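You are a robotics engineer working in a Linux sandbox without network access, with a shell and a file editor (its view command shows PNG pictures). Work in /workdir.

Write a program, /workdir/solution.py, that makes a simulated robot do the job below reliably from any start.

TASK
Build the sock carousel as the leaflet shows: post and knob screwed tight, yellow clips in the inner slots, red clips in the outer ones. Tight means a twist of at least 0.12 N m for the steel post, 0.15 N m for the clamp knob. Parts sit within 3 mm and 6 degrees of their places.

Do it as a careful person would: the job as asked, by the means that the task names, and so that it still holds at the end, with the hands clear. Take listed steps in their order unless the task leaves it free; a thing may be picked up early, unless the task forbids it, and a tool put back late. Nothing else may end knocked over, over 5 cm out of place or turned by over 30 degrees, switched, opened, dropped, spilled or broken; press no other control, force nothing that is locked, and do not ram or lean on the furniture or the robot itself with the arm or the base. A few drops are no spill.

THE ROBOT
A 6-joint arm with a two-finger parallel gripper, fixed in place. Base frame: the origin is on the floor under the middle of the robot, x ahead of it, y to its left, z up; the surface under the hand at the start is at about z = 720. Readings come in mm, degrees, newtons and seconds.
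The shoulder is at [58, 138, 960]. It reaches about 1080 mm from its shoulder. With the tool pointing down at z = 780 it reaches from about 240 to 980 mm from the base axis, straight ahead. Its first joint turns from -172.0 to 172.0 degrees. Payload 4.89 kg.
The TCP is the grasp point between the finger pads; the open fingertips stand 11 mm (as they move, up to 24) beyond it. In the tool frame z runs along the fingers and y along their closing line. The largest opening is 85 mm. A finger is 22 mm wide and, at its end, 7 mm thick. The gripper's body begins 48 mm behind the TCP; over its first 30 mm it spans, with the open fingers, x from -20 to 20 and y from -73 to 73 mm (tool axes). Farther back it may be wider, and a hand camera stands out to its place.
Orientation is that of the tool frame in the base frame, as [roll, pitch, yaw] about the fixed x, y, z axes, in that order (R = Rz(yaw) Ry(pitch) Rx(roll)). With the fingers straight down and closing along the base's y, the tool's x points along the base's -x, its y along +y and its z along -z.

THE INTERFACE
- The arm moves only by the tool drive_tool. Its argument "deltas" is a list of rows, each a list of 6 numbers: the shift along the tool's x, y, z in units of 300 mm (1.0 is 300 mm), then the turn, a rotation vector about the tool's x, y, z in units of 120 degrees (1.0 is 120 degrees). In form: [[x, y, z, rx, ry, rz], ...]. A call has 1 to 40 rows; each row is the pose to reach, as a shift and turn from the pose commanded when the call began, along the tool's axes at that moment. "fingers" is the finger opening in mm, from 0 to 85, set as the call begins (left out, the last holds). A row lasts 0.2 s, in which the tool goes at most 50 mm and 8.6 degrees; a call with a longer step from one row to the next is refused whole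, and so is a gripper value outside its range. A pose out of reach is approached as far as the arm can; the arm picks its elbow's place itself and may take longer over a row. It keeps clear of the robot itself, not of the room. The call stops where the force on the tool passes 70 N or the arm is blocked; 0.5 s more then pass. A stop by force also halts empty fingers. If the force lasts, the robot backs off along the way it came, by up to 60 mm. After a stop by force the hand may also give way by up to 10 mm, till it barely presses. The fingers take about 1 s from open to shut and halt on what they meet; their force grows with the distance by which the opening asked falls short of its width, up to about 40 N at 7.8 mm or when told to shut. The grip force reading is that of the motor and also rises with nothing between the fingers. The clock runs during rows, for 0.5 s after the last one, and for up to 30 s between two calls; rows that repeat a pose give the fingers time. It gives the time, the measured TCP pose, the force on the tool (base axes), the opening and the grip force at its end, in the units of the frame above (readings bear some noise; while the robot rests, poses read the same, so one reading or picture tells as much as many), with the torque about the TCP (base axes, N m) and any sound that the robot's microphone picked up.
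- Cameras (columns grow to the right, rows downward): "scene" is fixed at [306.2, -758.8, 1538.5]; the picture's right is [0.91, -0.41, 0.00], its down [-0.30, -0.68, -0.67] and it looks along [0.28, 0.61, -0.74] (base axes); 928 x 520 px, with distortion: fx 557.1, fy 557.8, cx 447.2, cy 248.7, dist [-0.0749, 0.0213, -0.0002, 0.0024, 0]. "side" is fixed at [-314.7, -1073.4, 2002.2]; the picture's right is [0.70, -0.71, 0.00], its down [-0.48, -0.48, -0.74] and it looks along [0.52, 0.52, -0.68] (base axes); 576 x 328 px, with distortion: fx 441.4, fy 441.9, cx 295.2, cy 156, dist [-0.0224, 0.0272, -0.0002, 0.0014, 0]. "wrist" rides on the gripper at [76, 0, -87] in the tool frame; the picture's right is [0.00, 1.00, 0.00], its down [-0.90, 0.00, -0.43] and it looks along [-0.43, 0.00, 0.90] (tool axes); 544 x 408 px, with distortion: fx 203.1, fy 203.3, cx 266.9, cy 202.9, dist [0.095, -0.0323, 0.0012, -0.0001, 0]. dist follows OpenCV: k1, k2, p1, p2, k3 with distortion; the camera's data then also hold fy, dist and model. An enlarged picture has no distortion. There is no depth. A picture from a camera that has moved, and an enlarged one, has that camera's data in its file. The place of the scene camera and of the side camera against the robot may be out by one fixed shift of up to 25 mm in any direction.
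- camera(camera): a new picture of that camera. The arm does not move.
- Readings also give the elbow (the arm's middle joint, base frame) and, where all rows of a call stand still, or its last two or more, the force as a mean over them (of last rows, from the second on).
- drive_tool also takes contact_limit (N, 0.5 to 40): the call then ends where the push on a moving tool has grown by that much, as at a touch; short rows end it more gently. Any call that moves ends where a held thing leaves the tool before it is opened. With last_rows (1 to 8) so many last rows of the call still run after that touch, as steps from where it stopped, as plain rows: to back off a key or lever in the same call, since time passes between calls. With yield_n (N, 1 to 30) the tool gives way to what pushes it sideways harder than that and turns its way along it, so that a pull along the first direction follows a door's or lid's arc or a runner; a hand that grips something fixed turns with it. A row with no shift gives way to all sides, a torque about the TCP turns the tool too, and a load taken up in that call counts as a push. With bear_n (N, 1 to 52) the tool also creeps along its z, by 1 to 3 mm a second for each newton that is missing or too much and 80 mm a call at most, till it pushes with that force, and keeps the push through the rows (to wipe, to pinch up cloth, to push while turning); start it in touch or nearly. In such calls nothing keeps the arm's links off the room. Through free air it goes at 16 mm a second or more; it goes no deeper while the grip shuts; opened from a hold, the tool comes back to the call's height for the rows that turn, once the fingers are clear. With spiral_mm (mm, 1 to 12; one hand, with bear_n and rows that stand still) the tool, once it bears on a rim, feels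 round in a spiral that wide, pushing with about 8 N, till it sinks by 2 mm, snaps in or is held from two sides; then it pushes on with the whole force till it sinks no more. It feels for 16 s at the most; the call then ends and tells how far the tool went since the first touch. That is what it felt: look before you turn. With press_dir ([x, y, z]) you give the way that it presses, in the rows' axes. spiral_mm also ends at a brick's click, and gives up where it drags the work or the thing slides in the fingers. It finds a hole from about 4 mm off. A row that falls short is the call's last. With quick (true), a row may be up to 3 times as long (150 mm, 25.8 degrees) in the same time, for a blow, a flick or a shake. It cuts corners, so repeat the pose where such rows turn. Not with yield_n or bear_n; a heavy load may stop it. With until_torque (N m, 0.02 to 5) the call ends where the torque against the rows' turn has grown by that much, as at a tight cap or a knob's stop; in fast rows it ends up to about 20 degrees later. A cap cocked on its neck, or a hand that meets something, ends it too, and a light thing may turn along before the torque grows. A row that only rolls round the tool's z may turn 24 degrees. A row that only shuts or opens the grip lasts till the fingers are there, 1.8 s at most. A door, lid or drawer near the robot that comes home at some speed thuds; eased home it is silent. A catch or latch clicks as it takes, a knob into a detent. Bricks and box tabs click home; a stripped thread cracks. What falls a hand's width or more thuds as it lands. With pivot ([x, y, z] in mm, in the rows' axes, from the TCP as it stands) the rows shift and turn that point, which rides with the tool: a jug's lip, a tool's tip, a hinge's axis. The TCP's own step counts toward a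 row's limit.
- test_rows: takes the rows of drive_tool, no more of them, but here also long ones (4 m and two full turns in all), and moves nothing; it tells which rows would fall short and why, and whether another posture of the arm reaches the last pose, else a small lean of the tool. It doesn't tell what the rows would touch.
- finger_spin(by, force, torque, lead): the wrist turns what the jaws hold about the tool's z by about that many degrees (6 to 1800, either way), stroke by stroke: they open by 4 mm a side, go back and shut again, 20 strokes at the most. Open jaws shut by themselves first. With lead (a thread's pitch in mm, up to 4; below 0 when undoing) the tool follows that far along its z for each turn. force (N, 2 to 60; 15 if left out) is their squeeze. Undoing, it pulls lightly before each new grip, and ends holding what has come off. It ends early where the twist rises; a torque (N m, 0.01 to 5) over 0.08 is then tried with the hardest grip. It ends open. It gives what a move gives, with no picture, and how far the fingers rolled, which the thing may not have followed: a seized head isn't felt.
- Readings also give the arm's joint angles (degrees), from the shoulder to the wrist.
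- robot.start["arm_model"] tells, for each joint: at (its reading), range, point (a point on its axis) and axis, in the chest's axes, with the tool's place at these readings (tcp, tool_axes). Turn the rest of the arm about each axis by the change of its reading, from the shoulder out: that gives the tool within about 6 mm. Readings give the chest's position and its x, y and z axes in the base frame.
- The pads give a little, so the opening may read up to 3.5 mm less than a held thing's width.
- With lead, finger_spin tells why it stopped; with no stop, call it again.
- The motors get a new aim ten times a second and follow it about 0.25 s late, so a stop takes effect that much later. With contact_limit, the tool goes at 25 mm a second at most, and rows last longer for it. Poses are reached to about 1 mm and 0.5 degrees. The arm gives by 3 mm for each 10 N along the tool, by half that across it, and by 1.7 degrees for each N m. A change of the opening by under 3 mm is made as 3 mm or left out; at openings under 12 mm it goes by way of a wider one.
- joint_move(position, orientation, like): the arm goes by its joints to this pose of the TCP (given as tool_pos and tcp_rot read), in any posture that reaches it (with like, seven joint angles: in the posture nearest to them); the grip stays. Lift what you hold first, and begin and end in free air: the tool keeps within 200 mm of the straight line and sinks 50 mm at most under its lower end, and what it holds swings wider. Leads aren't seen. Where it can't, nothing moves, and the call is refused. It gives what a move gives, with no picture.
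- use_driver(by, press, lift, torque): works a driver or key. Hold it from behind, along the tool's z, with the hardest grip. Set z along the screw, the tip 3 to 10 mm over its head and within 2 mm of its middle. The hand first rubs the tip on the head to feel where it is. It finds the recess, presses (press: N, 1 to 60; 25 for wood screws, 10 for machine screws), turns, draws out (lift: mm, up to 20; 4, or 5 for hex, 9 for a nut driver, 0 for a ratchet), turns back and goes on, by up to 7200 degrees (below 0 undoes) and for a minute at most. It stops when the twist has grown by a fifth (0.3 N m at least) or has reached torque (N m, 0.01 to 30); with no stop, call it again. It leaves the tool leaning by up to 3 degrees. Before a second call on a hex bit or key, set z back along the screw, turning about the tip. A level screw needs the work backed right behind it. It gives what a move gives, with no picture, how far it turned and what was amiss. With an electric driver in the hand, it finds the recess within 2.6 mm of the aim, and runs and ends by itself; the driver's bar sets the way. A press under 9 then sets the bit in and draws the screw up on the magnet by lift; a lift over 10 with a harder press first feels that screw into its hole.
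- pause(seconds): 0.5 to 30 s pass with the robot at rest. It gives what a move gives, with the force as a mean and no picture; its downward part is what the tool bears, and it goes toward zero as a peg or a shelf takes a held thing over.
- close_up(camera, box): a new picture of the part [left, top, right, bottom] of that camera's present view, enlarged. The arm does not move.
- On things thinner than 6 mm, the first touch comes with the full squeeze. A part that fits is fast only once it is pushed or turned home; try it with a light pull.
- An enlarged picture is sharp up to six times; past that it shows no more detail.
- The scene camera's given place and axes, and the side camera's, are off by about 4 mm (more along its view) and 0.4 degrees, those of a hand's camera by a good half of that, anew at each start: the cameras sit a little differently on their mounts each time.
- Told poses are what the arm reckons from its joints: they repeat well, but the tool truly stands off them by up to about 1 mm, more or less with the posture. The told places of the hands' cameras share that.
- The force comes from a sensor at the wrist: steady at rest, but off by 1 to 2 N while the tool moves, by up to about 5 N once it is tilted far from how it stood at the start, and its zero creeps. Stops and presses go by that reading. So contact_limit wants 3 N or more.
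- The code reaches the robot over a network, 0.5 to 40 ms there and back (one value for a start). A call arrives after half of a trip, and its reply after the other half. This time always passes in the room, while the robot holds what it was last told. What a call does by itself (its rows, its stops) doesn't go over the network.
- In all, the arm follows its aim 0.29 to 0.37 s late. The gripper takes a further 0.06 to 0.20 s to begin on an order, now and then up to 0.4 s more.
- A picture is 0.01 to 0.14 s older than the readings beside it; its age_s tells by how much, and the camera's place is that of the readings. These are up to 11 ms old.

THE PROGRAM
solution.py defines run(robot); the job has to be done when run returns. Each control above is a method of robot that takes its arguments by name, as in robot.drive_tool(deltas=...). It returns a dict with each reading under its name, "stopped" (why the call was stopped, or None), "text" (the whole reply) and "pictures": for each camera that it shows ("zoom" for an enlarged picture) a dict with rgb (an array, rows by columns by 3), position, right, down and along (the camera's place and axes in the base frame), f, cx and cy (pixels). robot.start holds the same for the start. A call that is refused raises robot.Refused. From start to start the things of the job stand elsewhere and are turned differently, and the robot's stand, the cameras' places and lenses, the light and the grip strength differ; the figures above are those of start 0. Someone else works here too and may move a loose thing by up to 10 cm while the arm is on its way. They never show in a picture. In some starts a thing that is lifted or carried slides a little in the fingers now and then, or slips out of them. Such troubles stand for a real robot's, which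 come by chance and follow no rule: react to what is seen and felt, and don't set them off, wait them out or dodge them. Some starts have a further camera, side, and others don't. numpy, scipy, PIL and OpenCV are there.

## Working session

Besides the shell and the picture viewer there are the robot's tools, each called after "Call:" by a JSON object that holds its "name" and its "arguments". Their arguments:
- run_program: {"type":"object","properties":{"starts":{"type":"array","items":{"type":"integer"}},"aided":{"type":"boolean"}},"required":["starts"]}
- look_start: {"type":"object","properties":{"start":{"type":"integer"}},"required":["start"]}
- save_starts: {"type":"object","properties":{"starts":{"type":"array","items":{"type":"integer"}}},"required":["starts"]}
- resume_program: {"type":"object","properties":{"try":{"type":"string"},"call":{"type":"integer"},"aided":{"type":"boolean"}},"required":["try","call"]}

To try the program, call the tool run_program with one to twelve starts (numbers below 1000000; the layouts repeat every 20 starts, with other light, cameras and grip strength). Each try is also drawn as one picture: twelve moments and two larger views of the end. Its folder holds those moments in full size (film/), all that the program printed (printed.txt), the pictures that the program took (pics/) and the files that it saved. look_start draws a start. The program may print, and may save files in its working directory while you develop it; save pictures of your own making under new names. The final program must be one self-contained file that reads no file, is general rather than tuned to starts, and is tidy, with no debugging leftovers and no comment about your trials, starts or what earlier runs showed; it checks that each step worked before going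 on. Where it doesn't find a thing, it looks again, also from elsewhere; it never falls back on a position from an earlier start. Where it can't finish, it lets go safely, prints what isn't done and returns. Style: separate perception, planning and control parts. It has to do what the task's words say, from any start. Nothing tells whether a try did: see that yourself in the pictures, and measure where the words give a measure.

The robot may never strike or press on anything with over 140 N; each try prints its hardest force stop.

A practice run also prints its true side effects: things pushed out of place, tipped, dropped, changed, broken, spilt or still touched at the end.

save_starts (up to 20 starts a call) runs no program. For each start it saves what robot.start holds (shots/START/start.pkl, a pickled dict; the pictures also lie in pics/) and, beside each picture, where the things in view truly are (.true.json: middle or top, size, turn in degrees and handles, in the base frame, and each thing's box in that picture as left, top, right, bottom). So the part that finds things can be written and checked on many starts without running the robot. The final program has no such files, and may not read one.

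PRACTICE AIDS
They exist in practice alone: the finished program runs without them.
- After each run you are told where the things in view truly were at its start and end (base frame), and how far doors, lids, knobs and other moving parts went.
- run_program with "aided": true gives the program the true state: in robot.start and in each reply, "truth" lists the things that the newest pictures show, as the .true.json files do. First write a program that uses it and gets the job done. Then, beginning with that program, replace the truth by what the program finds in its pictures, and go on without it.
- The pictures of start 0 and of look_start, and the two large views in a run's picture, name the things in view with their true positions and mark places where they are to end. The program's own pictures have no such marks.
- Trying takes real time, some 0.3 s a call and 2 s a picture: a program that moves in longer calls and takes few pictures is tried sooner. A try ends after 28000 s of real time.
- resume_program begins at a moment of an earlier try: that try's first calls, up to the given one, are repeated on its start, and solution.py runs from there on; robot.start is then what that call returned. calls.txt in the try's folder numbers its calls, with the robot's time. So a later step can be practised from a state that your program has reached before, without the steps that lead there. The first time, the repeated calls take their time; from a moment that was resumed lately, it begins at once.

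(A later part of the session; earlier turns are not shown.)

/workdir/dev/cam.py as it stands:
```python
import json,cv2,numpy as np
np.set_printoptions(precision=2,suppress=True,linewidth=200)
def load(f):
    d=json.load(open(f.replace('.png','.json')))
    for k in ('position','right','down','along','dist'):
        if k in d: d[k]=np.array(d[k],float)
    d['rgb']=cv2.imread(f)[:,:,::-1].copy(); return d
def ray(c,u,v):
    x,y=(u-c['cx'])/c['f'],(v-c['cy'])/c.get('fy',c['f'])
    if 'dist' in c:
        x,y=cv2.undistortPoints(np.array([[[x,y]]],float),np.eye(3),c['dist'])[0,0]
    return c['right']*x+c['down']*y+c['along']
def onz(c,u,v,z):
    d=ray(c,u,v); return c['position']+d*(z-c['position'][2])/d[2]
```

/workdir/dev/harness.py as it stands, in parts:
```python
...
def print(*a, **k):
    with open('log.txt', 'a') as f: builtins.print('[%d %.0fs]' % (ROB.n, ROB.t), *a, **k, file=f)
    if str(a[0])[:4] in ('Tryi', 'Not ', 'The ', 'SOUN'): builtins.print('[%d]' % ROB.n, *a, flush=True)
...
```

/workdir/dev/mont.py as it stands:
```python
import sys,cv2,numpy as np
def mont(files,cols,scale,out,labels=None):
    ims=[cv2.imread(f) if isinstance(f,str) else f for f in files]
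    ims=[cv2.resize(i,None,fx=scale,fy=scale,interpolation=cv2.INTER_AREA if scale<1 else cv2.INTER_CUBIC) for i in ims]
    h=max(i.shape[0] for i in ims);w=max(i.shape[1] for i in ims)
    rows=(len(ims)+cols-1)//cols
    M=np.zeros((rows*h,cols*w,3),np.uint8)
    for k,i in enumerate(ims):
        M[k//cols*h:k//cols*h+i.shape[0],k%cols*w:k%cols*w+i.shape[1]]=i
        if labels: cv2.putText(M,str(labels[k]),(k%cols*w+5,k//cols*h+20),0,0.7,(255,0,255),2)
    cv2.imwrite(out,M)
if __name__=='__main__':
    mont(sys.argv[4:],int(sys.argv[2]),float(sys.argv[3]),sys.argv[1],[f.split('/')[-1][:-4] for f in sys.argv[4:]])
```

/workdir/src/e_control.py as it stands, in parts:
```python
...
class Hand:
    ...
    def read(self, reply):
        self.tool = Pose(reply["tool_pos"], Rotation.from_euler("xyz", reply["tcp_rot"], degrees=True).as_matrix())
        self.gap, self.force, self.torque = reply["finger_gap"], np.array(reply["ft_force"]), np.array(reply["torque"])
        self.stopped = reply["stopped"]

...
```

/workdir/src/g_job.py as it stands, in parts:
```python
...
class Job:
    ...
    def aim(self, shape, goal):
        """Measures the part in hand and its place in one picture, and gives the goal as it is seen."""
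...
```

```bash
cd /workdir && cat src/g_job.py dev/harness.py dev/lib.py dev/ed.py dev/ov.py build.sh
```

```text
# ======================================================================================
# The job
# ======================================================================================
Joint = collections.namedtuple("Joint", "rise play hidden aside push")
Joint.__doc__ = """How a part goes in: how deep, how far short of that it may come to rest, below what height it is
then hidden, how far to one side it waits while its place is looked at, and the force that ends the push."""
JOINTS = {POST: Joint(12, 8, 0, 35, 5), HUB: Joint(64, 3, -1, 38, 8), ARM: Joint(26, 3.5, -9, 20, 4),
          COVER: Joint(22, 3.5, -1, 36, 6), KNOB: Joint(12, 10, 0, 25, 5),
          YELLOW_CLIP: Joint(64, 3, -0.5, 14, 5), RED_CLIP: Joint(64, 3, -0.5, 14, 5)}
TIGHT = 0.26        # N m


class Job:
    """The steps of the leaflet, each checked before the next."""
    MOST_TROUBLES = 6

    def __init__(self, robot):
        self.hand, self.world = Hand(robot, Lens()), World(Reach(robot.start))
        self.mover = Mover(self.hand, self.world)
        self.scout = Scout(self.mover)
        self.tight, self.inspected, self.home = set(), False, None

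    def steps_left(self):
        """What is still to be done, as names and calls."""
        steps = [] if self.world.all(FOOT) else [("find the parts", self.scout.first_survey)]
        for shape, count in PARTS.items():
            missing = count - len(self.world.all(shape, fitted=True))
            steps += missing * [(f"fit the {shape.name}", functools.partial(self.fit_part, shape))]
            if shape in (POST, KNOB) and shape not in self.tight:
                steps.append((f"screw the {shape.name} tight", functools.partial(self.screw, shape)))
        return steps + ([] if self.inspected else [("check the carousel", self.inspect)])

    def work(self):
        """Takes the steps in turn; after a trouble it looks the table over and tries again."""
        troubles = 0
        while self.steps_left() and troubles < self.MOST_TROUBLES:
            try:
                if troubles and self.world.all(FOOT):
                    self.recover(troubles)
                self.steps_left()[0][1]()
                troubles = 0
            except Trouble as trouble:
                troubles += 1
                print(f"Trying again, since {trouble}.")

    def recover(self, troubles):
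        if self.mover.holds() and troubles > 1:
            self.put_down(self.home)
        self.scout.survey()

    def inspect(self):
        amiss = self.scout.inspect()
        for thing in amiss:
            self.world.things.remove(thing)
        if amiss:
            raise Trouble(f"a {amiss[0].shape.name} is no longer in its place")
        self.inspected = True

    def finish(self):
        """Leaves the hand empty and clear of everything, and tells how the job stands."""
        with contextlib.suppress(Trouble):
            if self.mover.holds():
                self.put_down(self.home)
        with contextlib.suppress(Trouble):
            self.mover.withdraw()
        left = collections.Counter(name for name, _ in self.steps_left())
        print("Not done: " + ", ".join(f"{name} ({count})" for name, count in left.items()) if left
              else "The carousel is built.")

    # ---------------------------------------------------------------- fitting one part
    def goals(self, shape):
        """The poses in which a part can go onto the carousel as it stands."""
        world = self.world
        if shape is ARM:
            goals = [world.all(HUB, fitted=True)[0].pose @ pocket for pocket in POCKETS]
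        elif shape in CLIP_SLOTS:
            goals = [arm.pose @ upright(CLIP_SLOTS[shape] * X, turn)
                     for arm in world.all(ARM, fitted=True) for turn in (0, 180)]
        else:
            bearer = (world.all(POST, fitted=True) or world.all(FOOT))[0]
            axis = bearer.pose(bearer.shape.corners[:, 2].max() * Z) * (1, 1, 0)
            height = world.level + {POST: POST_SEAT, HUB: HUB_SEAT, COVER: COVER_SEAT, KNOB: KNOB_SEAT}[shape]
            ahead = world.reach.roll(Pose(axis + height * Z, pointing_down(0)))
            goals = [upright(axis + height * Z, ahead + yaw) for yaw in range(0, 360, shape.period or 15)]
        taken = [thing.pose.p for thing in world.all(shape, fitted=True)]
        return [goal for goal in goals if all(np.linalg.norm(goal.p - p) > 11 for p in taken)]

    def fit_part(self, shape):
        if shape in (POST, COVER) and not self.mover.held:
            self.make_room()
        for _ in range(4):
            if not self.mover.held:
                route = self.fetch(shape)
                if not route.final:
                    self.put_down(route.goal)
                    continue
            return self.seat()
        raise Trouble(f"the {shape.name} can't be gripped the right way")

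    def fetch(self, shape):
        """Picks up a loose part by a grip that suits its next stop."""
        world, mover, rise = self.world, self.mover, JOINTS[shape].rise
        foot = world.all(FOOT)[0].pose.p
        for thing in sorted(world.all(shape, fitted=False), key=lambda thing: np.linalg.norm(thing.middle - foot)):
            for _ in range(4):
                route, planned = world.route(thing, self.goals(shape), rise), thing.pose
                if route is None:
                    break
                mover.travel(planned @ route.grip.tool @ Pose(-HOVER * Z), route.opening)
                self.scout.sight(thing)
                tool = thing.pose @ route.grip.tool
                if (max(tool.apart(planned @ route.grip.tool)) < 7
                        and world.obstacles(thing).clearance(tool, route.opening) > 0):
                    self.lift(thing, route.grip, tool)
                    return route
        self.make_room(world.all(shape, fitted=False))
        raise Trouble(f"no {shape.name} can be picked up")

    def lift(self, thing, grip, tool):
        self.mover.take(thing, grip, tool)
        self.world.things.remove(thing)
        self.home = thing.pose
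        self.hand.move(self.hand.tool.shifted(40 * Z), step=20)
        self.mover.check_hold()

    def put_down(self, pose):
        """Sets the thing in hand down in a pose."""
        mover = self.mover
        mover.travel(pose.shifted(40 * Z) @ mover.in_hand.inv())
        self.scout.sight_in_hand(mover.view_held())
        self.hand.move(pose.shifted(12 * Z) @ mover.in_hand.inv())
        self.hand.move(pose.shifted(-2.5 * Z) @ mover.in_hand.inv(), step=2, contact_limit=3)
        mover.check_hold()
        self.world.things.append(mover.release())

    def choose_goal(self, shape):
        """The goal that suits the way the part lies in the hand."""
        joint, mover, obstacles = JOINTS[shape], self.mover, self.world.obstacles()
        best = np.inf, None
        for goal in self.goals(shape):
            tool = goal @ mover.in_hand.inv()
            cost = float(awkwardness(self.world.reach, tool.p[None], tool.R[None], joint.rise)[0])
            if cost < best[0] and min(obstacles.clearance(tool @ Pose(-back * Z), mover.grip.width + 8)
                                      for back in (0, 25, HOVER)) > -1:
                best = cost, goal
        if best[1] is None:
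            raise Trouble(f"the {shape.name} can't be fitted as it is held")
        return best[1]

    def aim(self, shape, goal):
        """Measures the part in hand and its place in one picture, and gives the goal as it is seen."""
        world, scout = self.world, self.scout
        target = {POST: FOOT, HUB: POST, ARM: HUB, COVER: POST, KNOB: COVER}.get(shape, ARM)
        target = min(world.all(target, fitted=True), key=lambda thing: np.linalg.norm(thing.middle - goal.p))
        mouth = goal(box(-30, 30, -30, 30, 0, 0) + (JOINTS[shape].rise + shape.corners[:, 2].min()) * Z)
        around = target.pose(target.shape.corners) if shape in (POST, ARM, KNOB) else mouth
        view = self.hand.view(np.vstack([self.hand.tool(self.mover.in_hand(shape.corners)), mouth, around]), 6)
        scout.sight_in_hand(view)
        slack = {HUB: (1, 1, 0.5, 1, 1, 5), ARM: (1.5, 1.5, 0.7, 0.5, 0.5, 2)}.get(target.shape, (3, 3, 0.5, 0.2, 0.2, 0))
        fit = scout.sight_fitted(view, target, slack, 0.3)
        if fit is None:
            raise Trouble(f"the {target.shape.name} is not where it was")
        world.settle(target, fit.pose)
        return min(self.goals(shape), key=lambda other: sum(other.apart(goal)))

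    def seat(self):
        """Puts the part in hand into its place, lets go and checks it."""
        hand, mover = self.hand, self.mover
        shape = mover.held.shape
        joint, goal = JOINTS[shape], self.choose_goal(shape)

        def tool_at(height):
            return goal @ Pose(height * Z) @ mover.in_hand.inv()

        def offset():
            return (goal.inv() @ hand.tool @ mover.in_hand).p

        for attempt in range(4):
            waiting = tool_at(joint.rise + 24)
            mover.travel(waiting.shifted(joint.aside * unit((goal.p - waiting(HAND_CAMERA.p)) * (1, 1, 0))))
            goal = self.aim(shape, goal)
            hand.move(tool_at(joint.rise + 14), tool_at(joint.rise + 8), step=15)
            hand.move(tool_at(joint.rise + 6), tool_at(-2), step=5, contact_limit=joint.push)
            mover.check_hold()
            if joint.play < offset()[2] < joint.rise - 5:
                hand.move(hand.tool.shifted(-(offset()[2] + 3) * goal.R[:, 2]), step=3, contact_limit=10, yield_n=2)
            elif offset()[2] > joint.play and (attempt or shape.is_round):
                hand.feel_in(-goal.R[:, 2], 3, 9)
            mover.check_hold()
            if offset()[2] < joint.play:
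                self.scout.sight_in_hand(mover.view_held(), goal.p[2] + joint.hidden)
                if offset()[2] < joint.play + 1.5 and np.linalg.norm(offset()[:2]) < 3:
                    break
            hand.move(hand.tool.shifted((joint.rise + 24 - offset()[2]) * goal.R[:, 2]), step=15)
        else:
            raise Trouble(f"the {shape.name} does not go in")
        thing = mover.release()
        thing.pose = goal.shifted(max((thing.pose.p - goal.p)[2], 0) * Z) if shape in (POST, KNOB) else goal
        self.world.things.append(thing)
        fit = self.scout.confirm(thing)
        if fit is None:
            raise Trouble(f"the {shape.name} is not seen in its place")
        thing.fitted, thing.pose = True, fit.pose if shape is ARM else thing.pose

    # ---------------------------------------------------------------- screwing
    def screw(self, shape):
        """Runs the post or the knob down its thread, stroke by stroke, and tightens it."""
        hand, mover, reach = self.hand, self.mover, self.world.reach
        thing = self.world.all(shape, fitted=True)[0]
        width, height = (22, POST_LENGTH + PALM + 2) if shape is POST else (33, 3.5 + finger_tip(33))
        seat, opening = self.world.level + (POST_SEAT if shape is POST else KNOB_SEAT), width + 9

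        def hold_pose(roll):
            return reach.rolled(Pose(thing.pose.p + height * Z, pointing_down(0)), roll)

        mover.travel(hold_pose(-162).shifted(45 * Z), opening)
        hand.move(hold_pose(-162), step=5, contact_limit=4)
        for stroke in range(14):
            if abs(hand.set_fingers(0) - width) > 3:
                hand.set_fingers(opening)
                mover.back_off()
                raise Trouble(f"the fingers did not get hold of the {shape.name}")
            before = reach.roll(hand.tool)
            sink = min(THREAD_LEAD * (162 - before) / 360, max(thing.pose.p[2] - seat, 0))
            met = not hand.roll(162 - before, sink, 23 if thing.pose.p[2] > seat + 3.5 else 12, until_torque=0.13)
            turned = reach.roll(hand.tool) - before
            thing.pose = thing.pose.shifted(-sink * turned / (162 - before) * Z)
            print("stroke", stroke, turned, hand.torque, hand.force, hand.tool.p, thing.pose.p[2] - seat)
            hand.set_fingers(opening)
            if met and self.tighten(width, opening, hold_pose):
                self.tight.add(shape)
                break
            hand.roll(-162 - reach.roll(hand.tool))
        mover.back_off()
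        if shape not in self.tight:
            raise Trouble(f"the {shape.name} does not come tight")
        thing.pose.p[2] = seat
        if shape is KNOB:
            self.scout.find_carousel_again()

    def tighten(self, width, opening, hold_pose):
        """A slow last turn from a fresh grip; tells whether the twist rose as far as it should."""
        hand, reach = self.hand, self.world.reach
        if reach.roll(hand.tool) > 90:
            hand.roll(-108)
        rest = hand.torque[2]
        hand.set_fingers(0)
        before = reach.roll(hand.tool)
        met = not hand.roll(70, step=2, until_torque=TIGHT)
        twist_now = hand.torque[2] - rest
        print("tighten", met, reach.roll(hand.tool) - before, rest, hand.torque)
        hand.set_fingers(opening)
        return met

    # ---------------------------------------------------------------- moving the carousel
    def make_room(self, wanted=()):
        """Carries the carousel to a better place, if there is one; tells whether it did."""
        world, mover, hand = self.world, self.mover, self.hand
        site, over = world.better_site(wanted) or (None, 0)
        route = None if site is None else world.carrying_route(site)
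        if route is None:
            return False
        handle = world.handle()
        mover.travel(handle.pose @ route.grip.tool @ Pose(-HOVER * Z), route.opening)
        self.scout.sight_handle()
        mover.take(handle, route.grip, handle.pose @ route.grip.tool)
        start, up, shift = hand.tool, (over + 14) * Z, (site - world.all(FOOT)[0].pose.p) * (1, 1, 0)
        hand.move(start.shifted(up), step=4)
        print("carry", hand.force, hand.gap, over, shift)
        hand.move(start.shifted(up + shift), step=10)
        print("carry", hand.force, hand.gap)
        hand.move(start.shifted(shift - 10 * Z), step=3, contact_limit=12)
        world.move_carousel(Pose((hand.tool.p - start.p) * (1, 1, 0)))
        mover.let_go()
        self.scout.find_carousel_again()
        return True


def run(robot):
    job = Job(robot)
    try:
        job.work()
    finally:
        job.finish()


# ---- dev harness (not in the final build)
import pickle, time, os, sys, builtins
np.set_printoptions(precision=2, suppress=True, linewidth=220)
SHAPES = {k: v for k, v in list(globals().items()) if isinstance(v, Shape)}
class Counting:
    def __init__(s, robot, n=0): s._r = robot; s.start = robot.start; s.Refused = robot.Refused; s.n = n; s.t = robot.start.get('time_s', 0); s.last = robot.start
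    def __getattr__(s, k):
        f = getattr(s._r, k)
        def call(**kw):
            s.n += 1; r = f(**kw)
            if 'time_s' in r: s.t = r['time_s']; s.last = r
            if r.get('stopped'): print('   stop:', r['stopped'][:22] if 'as was asked' in r['stopped'] or 'amount asked' in r['stopped'] else r['stopped'][:200])
            for line in r.get('text', '').split('\n'):
                if any(w in line.lower() for w in ('sound', 'heard', 'thud', 'click', 'crack', 'microph')): print('SOUND', line[:120])
            return r
        return call
ROB = None
def print(*a, **k):
    with open('log.txt', 'a') as f: builtins.print('[%d %.0fs]' % (ROB.n, ROB.t), *a, **k, file=f)
    if str(a[0])[:4] in ('Tryi', 'Not ', 'The ', 'SOUN'): builtins.print('[%d]' % ROB.n, *a, flush=True)
def fp(p): return '%s yaw %.1f tilt %.1f' % (p.p.round(1), p.yaw, p.tilt)
_fit = Fit.__init__; FITS = []
def _fit_init(self, shape, guess, *a, **k):
    _fit(self, shape, guess, *a, **k); self.guess = guess; FITS.append(self); del FITS[:-12]
Fit.__init__ = _fit_init
def overlay(name, fits):
    v = fits[-1].views[-1]; im = np.clip(v.smooth, 0, 255).astype(np.uint8)[:, :, ::-1].copy()
    for f in fits:
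        if f.views[-1] is v:
            e = f.found[-1]
            for p, m in zip(e.pixels, e.matched): cv2.circle(im, tuple(np.round(p * 16).astype(int)), 14, (255, 0, 0) if m else (255, 0, 255), -1, shift=4)
    cv2.imwrite('o%04d_%s.jpg' % (ROB.n, name), im)
def traced(cls, name, show=True):
    f = getattr(cls, name)
    def g(self, *a, **k):
        FITS.clear()
        try: return f(self, *a, **k)
        finally:
            if FITS:
                best = {}
                for x in FITS:
                    if x.shape not in best or x.support > best[x.shape].support: best[x.shape] = x
                for x in best.values(): print('  ', name, x.shape.name, 'sup %.2f n%d' % (x.support, x.seen), 'moved', x.moved[:6], 'tries', sum(y.shape is x.shape for y in FITS))
                overlay(name, list(best.values()))
    setattr(cls, name, g)
traced(Scout, 'sight'); traced(Job, 'aim'); traced(Scout, 'confirm'); traced(Scout, 'inspect'); traced(Scout, 'find_turn'); traced(Scout, 'sight_handle'); traced(Scout, 'calibrate')
_sih = Scout.sight_in_hand
def sih(self, view, *floor):
    if not floor: return _sih(self, view)
    return Scout.seated(self, view, *floor)
Scout.seated = _sih; traced(Scout, 'seated'); Scout.sight_in_hand = sih
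_route = World.route
def route(self, thing, goals, rise):
    t = time.process_time(); r = _route(self, thing, goals, rise)
    if r is None: print('   route', thing.shape.name, fp(thing.pose), None, '%.1fs' % (time.process_time() - t))
    else:
        a, b = thing.pose @ r.grip.tool, r.goal @ r.grip.held
        print('   route', thing.shape.name, fp(thing.pose), 'cost %.1f' % r.cost, 'at', r.grip.tool.p.round(), 'lean %.0f/%.0f j6 %.0f/%.0f' % (180 - a.tilt, 180 - b.tilt, self.reach.roll(a), self.reach.roll(b)), 'open', r.opening, '' if r.final else 'VIA ' + fp(r.goal), '%.1fs' % (time.process_time() - t))
    return r
World.route = route
_move = Hand.move
def move(self, *goals, **k):
    r = _move(self, *goals, **k)
    if 'contact_limit' in k or os.environ.get('ALLMOVES'): print('   move err', self.tool.p - goals[-1].p, 'F', self.force, 'gap', self.gap)
    return r
Hand.move = move
_feel = Hand.feel_in
def feel(self, *a):
    p = self.tool.p; _feel(self, *a); print('   SPIRAL', self.tool.p - p, self.force, ROB.last['text'][:200].replace('\n', ' '))
Hand.feel_in = feel
_stock = Scout.take_stock
def stock(self, *a, **k):
    t = time.process_time(); r = _stock(self, *a, **k)
    print('   stock', r, dict(collections.Counter(t.shape.name for t in self.world.things if not t.fitted)), '%.1fs' % (time.process_time() - t), 'corr', self.lens.correction.p, rotation_vector(self.lens.correction.R)); return r
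Scout.take_stock = stock
class Pk(pickle.Pickler):
    def persistent_id(s, o):
        if isinstance(o, Shape): return next(k for k, v in SHAPES.items() if v is o)
        if o is ROB: return 'ROB'
        if isinstance(o, type) and o.__name__ in globals() and globals()[o.__name__] is o: return 'cls:' + o.__name__
class Un(pickle.Unpickler):
    def persistent_load(s, k): return ROB if k == 'ROB' else globals()[k[4:]] if k.startswith('cls:') else SHAPES[k]
_next = Job.steps_left; SAVED = set(); LAST = [None]
def steps_left(self):
    if ROB.n not in SAVED:
        SAVED.add(ROB.n); self.hand.camera = {k: (v if k != 'rgb' else np.zeros(v.shape[:2] + (0,))) for k, v in self.hand.camera.items()}
        with open('ck%04d.pkl' % ROB.n, 'wb') as f: Pk(f).dump(self)
    r = _next(self)
    if r and (len(r) != LAST[0]): LAST[0] = len(r); print('STEP', r[0][0])
    if r and STOP and STOP in r[0][0]: return []
    return r
Job.steps_left = steps_left
_run = run
def run(robot):
    global ROB
    if RESUME:
        ROB = Counting(robot, int(RESUME[-8:-4])); job = Un(open(RESUME, 'rb')).load()
        if not hasattr(job, 'inspected'): job.inspected = False
        if EXPERIMENT: EXPERIMENT(job)
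        else: job.work(); job.finish()
    else:
        ROB = Counting(robot); _run(ROB)
import glob,sys,json,time,pickle
sys.path.insert(0,'/workdir/dev')
exec(''.join(open(f).read() for f in sorted(glob.glob('/workdir/src/*.py'))))
from cam import load
from mont import mont
np.set_printoptions(precision=2,suppress=True,linewidth=200)
def viewf(f,lens,gap=85):
    d=load(f); v=View(d,lens,Pose(),gap)
    # tool pose is not in the picture's data: put the hand far away unless known
    v.tool=Pose(v.told.p+[0,0,500],pointing_down(0)); return v
def draw(view,edges_list,scale=2,crop=True):
    im=cv2.resize(np.clip(view.smooth,0,255).astype(np.uint8)[:,:,::-1],None,fx=scale,fy=scale,interpolation=cv2.INTER_CUBIC)
    P=[]
    for e in edges_list:
        for p,m in zip(e.pixels,e.matched):
            cv2.circle(im,tuple(np.round(((p+.5)*scale-.5)*16).astype(int)),int(10*scale),(255,0,0) if m else (255,0,255),-1,shift=4)
        P+=list(e.pixels)
    if crop and len(P):
        P=np.array(P);lo=np.maximum(P.min(0)*scale-25,0).astype(int);hi=(P.max(0)*scale+25).astype(int); im=im[lo[1]:hi[1],lo[0]:hi[0]]
    return im
def picfile(run,call):
    d=glob.glob(f'/workdir/runs/{run}*')[0]
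    calls=[int(l.split()[0]) for l in open(d+'/calls.txt') if 'close_up' in l]
    fs=sorted(glob.glob(d+'/pics/*zoom.png'),key=lambda f:int(f.split('/')[-1].split('_')[0]))
    return dict(zip(calls[::-1],fs[::-1]))[call]
def viewc(run,call,lens,gap=85):
    v=viewf(picfile(run,call),lens,gap); v.tool=v.told@HAND_CAMERA.inv(); return v
SHAPES={k:v for k,v in list(globals().items()) if isinstance(v,Shape)}
class Un(pickle.Unpickler):
    def persistent_load(s,k): return None if k=='ROB' else globals()[k[4:]] if k.startswith('cls:') else SHAPES[k]
def ck(run,call=None):
    fs=sorted(glob.glob(glob.glob(f'/workdir/runs/{run}*')[0]+'/ck*.pkl'))
    fs=[f for f in fs if call is None or int(f[-8:-4])<=call]
    return Un(open(fs[-1],'rb')).load()
def sub(f,a,b,n=1):
    f='/workdir/src/'+[x for x in __import__('os').listdir('/workdir/src') if x.startswith(f)][0] if len(f)==1 else f
    s=open(f).read(); assert s.count(a)>=1,(f,a); open(f,'w').write(s.replace(a,b) if n==0 else s.replace(a,b,n))
def between(f,a,b,new):
    f='/workdir/src/'+[x for x in __import__('os').listdir('/workdir/src') if x.startswith(f)][0] if len(f)==1 else f
    s=open(f).read(); i=s.index(a); j=s.index(b,i) if b else len(s); open(f,'w').write(s[:i]+new+s[j:])
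import sys,glob,cv2
sys.path.insert(0,'/workdir/dev')
from mont import mont
# ov.py run lo hi [pattern] [cols] [scale]
d=glob.glob('/workdir/runs/'+sys.argv[1]+'*')[0]; lo,hi=int(sys.argv[2]),int(sys.argv[3]); pat=sys.argv[4] if len(sys.argv)>4 else ''
fs=[f for f in sorted(glob.glob(d+'/o*.jpg')) if lo<=int(f.split('/')[-1][1:5])<=hi and pat in f.split('/')[-1]]
mont([cv2.imread(f) for f in fs],int(sys.argv[5]) if len(sys.argv)>5 else min(4,len(fs)),float(sys.argv[6]) if len(sys.argv)>6 else 0.7,'/tmp/v/a.png',[f.split('/')[-1][1:-4] for f in fs])
print(len(fs))
#!/bin/bash
# build.sh final | build.sh dev [resume.pkl] [stop-text] [experiment.py]
cd /workdir
if [ "$1" = final ]; then cat src/*.py > solution.py
else { cat src/*.py dev/harness.py; echo "RESUME='${2:+/workdir/$2}'; STOP='$3'; EXPERIMENT=None"; [ -n "$4" ] && cat "$4"; } > solution.py; fi
python3 -m py_compile solution.py && wc -l solution.py
```

```bash
cd /workdir && ls runs | tr '\n' ' ' && ls runs/015_start2 | head -30 && sed -n 1,80p runs/015_start2/log.txt | cut -c1-220
```

```text
002_start17 003_start17 004_start17 005_start17 006_start17 007_start17 008_start0 008_start1 008_start13 008_start15 008_start18 008_start2 008_start5 008_start9 009_start17 010_start17 011_start17 012_start17 013_start17 014_start17 015_start0 015_start2 015_start3 015_start5 calls.txt
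ck0000.pkl
ck0018.pkl
ck0020.pkl
ck0032.pkl
ck0077.pkl
ck0096.pkl
ck0108.pkl
ck0120.pkl
ck0132.pkl
ck0133.pkl
film
film.png
log.txt
o0018_calibrate.jpg
o0020_sight_handle.jpg
o0034_sight_handle.jpg
o0046_sight.jpg
o0051_aim.jpg
o0058_aim.jpg
o0065_aim.jpg
o0072_aim.jpg
pics
printed.txt
solution.py
[0 0s] STEP find the parts
[12 17s]    stock True {'leaflet': 1, 'tray': 1, 'rack': 2, 'stand': 1, 'post': 1, 'hub': 1, 'arm': 5, 'cover': 1, 'knob': 1, 'yellow clip': 5, 'red clip': 5} 9.8s corr [0. 0. 0.] [0. 0. 0.]
[18 41s]    calibrate hub sup 0.97 n1357 moved [ 0.99  3.35 -1.18  0.05 -0.11 -0.05] tries 1
[18 41s]    stock True {'leaflet': 1, 'tray': 1, 'rack': 2, 'stand': 1, 'post': 1, 'hub': 1, 'arm': 5, 'cover': 1, 'knob': 1, 'yellow clip': 5, 'red clip': 5} 9.2s corr [ 2.12 -0.53 -3.21] [0.01 0.12 0.03]
[18 41s] STEP fit the post
[20 54s]    sight_handle foot sup 0.03 n170 moved [ 0.08 -0.13 -0.04 -0.    0.   -0.  ] tries 2
[20 54s] Trying again, since the foot is not where it was.
[32 73s]    stock True {'leaflet': 1, 'tray': 1, 'rack': 2, 'stand': 1, 'post': 1, 'hub': 1, 'arm': 5, 'cover': 1, 'knob': 1, 'yellow clip': 5, 'red clip': 5} 9.3s corr [ 2.12 -0.53 -3.21] [0.01 0.12 0.03]
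[34 86s]    sight_handle foot sup 0.98 n171 moved [-0.84  0.45  1.45  0.01 -0.07  0.  ] tries 1
[35 90s]    move err [0.   0.39 0.28] F [ 0.1 -0.3 -0.1] gap 22.0
[37 95s] carry [  0.2   0.4 -16.1] 7.6 40.6773002690054 [-110.    543.99    0.  ]
[39 108s] carry [ -0.8  -0.1 -15.5] 7.6
[40 112s]    stop: stopped in row 22: the
[40 112s]    move err [ 0.5   0.41 10.  ] F [ -0.3  -0.5 -13.8] gap 7.6
[44 117s]    route post [ 754.1 -557.7  723.8] yaw -0.0 tilt 0.1 cost 0.9 at [ -2.   2. 162.] lean 15/15 j6 -3/0 open 22  0.1s
[46 124s]    sight post's top sup 0.95 n150 moved [-0.99  0.18  0.54  0.12 -0.1   0.  ] tries 1
[47 128s]    move err [-0.38 -0.23  0.59] F [0.4 0.  0. ] gap 23.2
[51 138s]    aim post sup 0.33 n72 moved [-0.96  0.09 -1.08  0.01  0.05 -0.  ] tries 1
[51 138s]    aim foot sup 0.98 n125 moved [-0.28 -0.23  0.55  0.02 -0.03 -0.  ] tries 1
[53 141s]    stop: stopped in row 4: the 
[53 141s]    move err [-0.18 -0.36 18.43] F [ 0.6 -0.5  1.3] gap 7.2
[55 159s]    SPIRAL [-0.3 -1.6 -1.2] [-1.2 -1.5  6.4] time_s: 158.7 tool_pos: [477.4, 386.6, 920.1] tcp_rot: [180.0, 15.4, -148.6] ft_force: [-1.2, -1.5, 6.4] mean force: [-1.17, -1.54, 7.05] torque: [0.09, -0.11, -0.01]
[58 161s]    aim post sup 0.26 n71 moved [-0.58  0.15 -0.35 -0.11 -0.21  0.  ] tries 1
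[58 161s]    aim foot sup 0.98 n122 moved [-0.16  0.35  0.2   0.01  0.    0.  ] tries 1
[60 164s]    stop: stopped in row 4: the 
[60 164s]    move err [-0.12  0.29 17.43] F [ 0.4 -0.4  0.4] gap 7.2
[62 182s]    SPIRAL [ 1.5  1.3 -0.6] [-1.6 -2.1  7.4] time_s: 182.2 tool_pos: [479.0, 390.5, 919.7] tcp_rot: [179.8, 15.3, -151.1] ft_force: [-1.6, -2.1, 7.4] mean force: [-1.16, -1.74, 7.16] torque: [0.03, -0.02, 0.01] 
[65 185s]    aim post sup 0.29 n73 moved [-0.44  0.18 -0.53  0.07  0.23 -0.  ] tries 1
[65 185s]    aim foot sup 0.98 n122 moved [-0.01 -0.02  0.23  0.01 -0.01  0.  ] tries 1
[67 188s]    stop: stopped in row 4: the 
[67 188s]    move err [ 0.39  0.22 17.33] F [ 0.3 -1.1  1.2] gap 7.2
[69 206s]    SPIRAL [-0.6 -1.8 -1.2] [-2.1 -1.8  7.8] time_s: 205.6 tool_pos: [477.5, 387.3, 919.0] tcp_rot: [-179.9, 15.3, -148.5] ft_force: [-2.1, -1.8, 7.8] mean force: [-1.21, -1.52, 7.08] torque: [0.14, -0.1, 0.05] 
[72 208s]    aim post sup 0.24 n71 moved [-0.25  0.11 -0.32  0.06 -0.06 -0.  ] tries 1
[72 208s]    aim foot sup 0.98 n123 moved [ 0.14 -0.02  0.12  0.    0.   -0.  ] tries 1
[74 211s]    stop: stopped in row 4: the 
[74 211s]    move err [ 0.35  0.34 16.03] F [-0.2 -1.7  0.7] gap 7.2
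[76 229s]    SPIRAL [ 1.  -2.  -1.1] [-2.4 -1.8  7.3] time_s: 229.1 tool_pos: [479.0, 387.2, 917.8] tcp_rot: [-179.8, 15.2, -148.2] ft_force: [-2.4, -1.8, 7.3] mean force: [-1.36, -1.67, 7.05] torque: [0.13, 0.04, 0.03] 
[77 230s] Trying again, since the post does not go in.
[81 239s]    stop: stopped in row 3: the 
[81 239s]    move err [ 0.12 -0.13 16.99] F [0.  0.  0.7] gap 7.2
[96 264s]    stock False {'leaflet': 1, 'tray': 1, 'rack': 2, 'stand': 1, 'hub': 1, 'arm': 5, 'cover': 1, 'knob': 1, 'yellow clip': 5, 'red clip': 5} 8.3s corr [ 2.12 -0.53 -3.21] [0.01 0.12 0.03]
[96 264s]    stock True {'leaflet': 1, 'tray': 1, 'rack': 2, 'stand': 1, 'post': 1, 'hub': 1, 'arm': 5, 'cover': 1, 'knob': 1, 'yellow clip': 5, 'red clip': 5} 14.2s corr [ 2.12 -0.53 -3.21] [0.01 0.12 0.03]
[96 264s]    route post [ 702.6 -120.4  729.9] yaw 159.7 tilt 90.0 None 0.1s
[96 264s] Trying again, since no post can be picked up.
[108 304s]    stock False {'leaflet': 1, 'tray': 1, 'rack': 2, 'stand': 1, 'hub': 1, 'arm': 5, 'cover': 1, 'knob': 1, 'yellow clip': 5, 'red clip': 5} 9.0s corr [ 2.12 -0.53 -3.21] [0.01 0.12 0.03]
[108 304s]    stock True {'leaflet': 1, 'tray': 1, 'rack': 2, 'stand': 1, 'post': 1, 'hub': 1, 'arm': 5, 'cover': 1, 'knob': 1, 'yellow clip': 5, 'red clip': 5} 14.8s corr [ 2.12 -0.53 -3.21] [0.01 0.12 0.03]
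[108 304s]    route post [ 700.7 -119.2  729.9] yaw 158.6 tilt 90.0 None 0.1s
[108 304s] Trying again, since no post can be picked up.
[120 345s]    stock False {'leaflet': 1, 'tray': 1, 'rack': 2, 'stand': 1, 'hub': 1, 'arm': 5, 'cover': 1, 'knob': 1, 'yellow clip': 5, 'red clip': 5} 9.0s corr [ 2.12 -0.53 -3.21] [0.01 0.12 0.03]
[120 345s]    stock True {'leaflet': 1, 'tray': 1, 'rack': 2, 'stand': 1, 'post': 1, 'hub': 1, 'arm': 5, 'cover': 1, 'knob': 1, 'yellow clip': 5, 'red clip': 5} 15.2s corr [ 2.12 -0.53 -3.21] [0.01 0.12 0.03]
[120 345s]    route post [ 700.4 -119.7  729.9] yaw 158.5 tilt 90.0 None 0.1s
[120 345s] Trying again, since no post can be picked up.
[132 386s]    stock False {'leaflet': 1, 'tray': 1, 'rack': 2, 'stand': 1, 'hub': 1, 'arm': 5, 'cover': 1, 'knob': 1, 'yellow clip': 5, 'red clip': 5} 9.0s corr [ 2.12 -0.53 -3.21] [0.01 0.12 0.03]
[132 386s]    stock True {'leaflet': 1, 'tray': 1, 'rack': 2, 'stand': 1, 'post': 1, 'hub': 1, 'arm': 5, 'cover': 1, 'knob': 1, 'yellow clip': 5, 'red clip': 5} 15.0s corr [ 2.12 -0.53 -3.21] [0.01 0.12 0.03]
[132 386s]    route post [ 700.7 -120.   729.9] yaw 158.5 tilt 90.0 None 0.1s
[132 386s] Trying again, since no post can be picked up.
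[133 412s] Not done: fit the post (1), screw the post tight (1), fit the hub (1), fit the arm (5), fit the cover (1), fit the knob (1), screw the knob tight (1), fit the yellow clip (5), fit the red clip (5), check the c
```

View /workdir/start0/pics/000_scene.png

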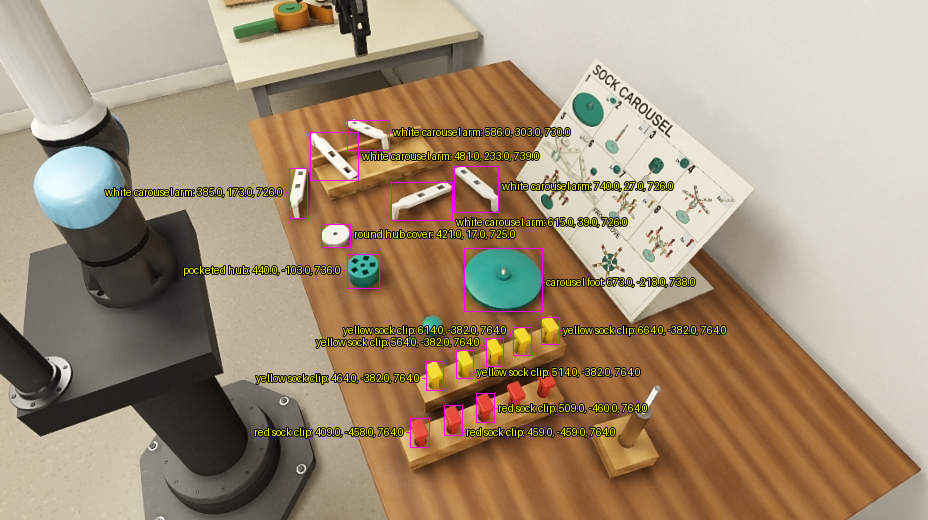

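```bash
cd /workdir && cat > /tmp/t1.py <<'E'
exec(open('dev/lib.py').read())
ims=[cv2.imread(f) for f in ['runs/015_start2/o0046_sight.jpg','runs/015_start2/o0051_aim.jpg','runs/015_start2/o0072_aim.jpg']]
import glob
ims+= [cv2.imread(sorted(glob.glob('runs/015_start%d/o*aim.jpg'%s))[0]) for s in (0,3,5)]
mont(ims,3,1.0,'/tmp/v/a.png')
print([i.shape for i in ims])
E
python3 /tmp/t1.py; grep -n "aim post\|route post" runs/015_start{0,3,5}/log.txt | cut -c1-200
```

```text
[(410, 544, 3), (410, 544, 3), (410, 544, 3), (410, 544, 3), (410, 544, 3), (410, 544, 3)]
runs/015_start0/log.txt:12:[29 72s]    route post [ 681.4 -577.9  723.5] yaw 0.0 tilt 0.1 cost 0.9 at [ -2.   3. 162.] lean 15/15 j6 8/-0 open 22  0.1s
runs/015_start0/log.txt:15:[36 86s]    aim post sup 0.60 n70 moved [-0.95  0.01 -0.96 -0.02 -0.06  0.  ] tries 1
runs/015_start0/log.txt:36:[75 173s]    aim post's top sup 0.92 n45 moved [ 0.04  0.38  0.05  0.04 -0.02  0.  ] tries 1
runs/015_start0/log.txt:104:[181 376s]    aim post's top sup 0.87 n20 moved [-0.39  0.04  0.02 -0.   -0.   -0.  ] tries 1
runs/015_start3/log.txt:12:[31 72s]    route post [ 821.9 -495.7  724.5] yaw 0.0 tilt 0.0 cost 0.9 at [ -3.   2. 162.] lean 15/15 j6 -12/0 open 22  0.1s
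runs/015_start3/log.txt:15:[38 87s]    aim post sup 0.57 n72 moved [-0.34  0.2  -0.27 -0.18 -0.15  0.  ] tries 1
runs/015_start3/log.txt:36:[77 173s]    aim post's top sup 0.93 n42 moved [ 0.04  0.5   0.07  0.03  0.02 -0.  ] tries 1
runs/015_start5/log.txt:14:[43 131s]    route post [ 888.5 -570.5  724.2] yaw -0.0 tilt 0.1 cost 5.6 at [ -7.   4. 114.] lean 30/30 j6 -12/0 open 36  0.1s
runs/015_start5/log.txt:17:[50 144s]    aim post sup 0.69 n100 moved [-0.28 -0.03  0.21  0.01 -0.03 -0.  ] tries 1
runs/015_start5/log.txt:38:[89 233s]    aim post's top sup 0.90 n48 moved [-0.29  0.4   0.06  0.04 -0.01  0.  ] tries 1
runs/015_start5/log.txt:109:[198 433s]    aim post's top sup 0.74 n37 moved [ 0.48 -0.24 -0.02 -0.    0.01  0.  ] tries 1
```

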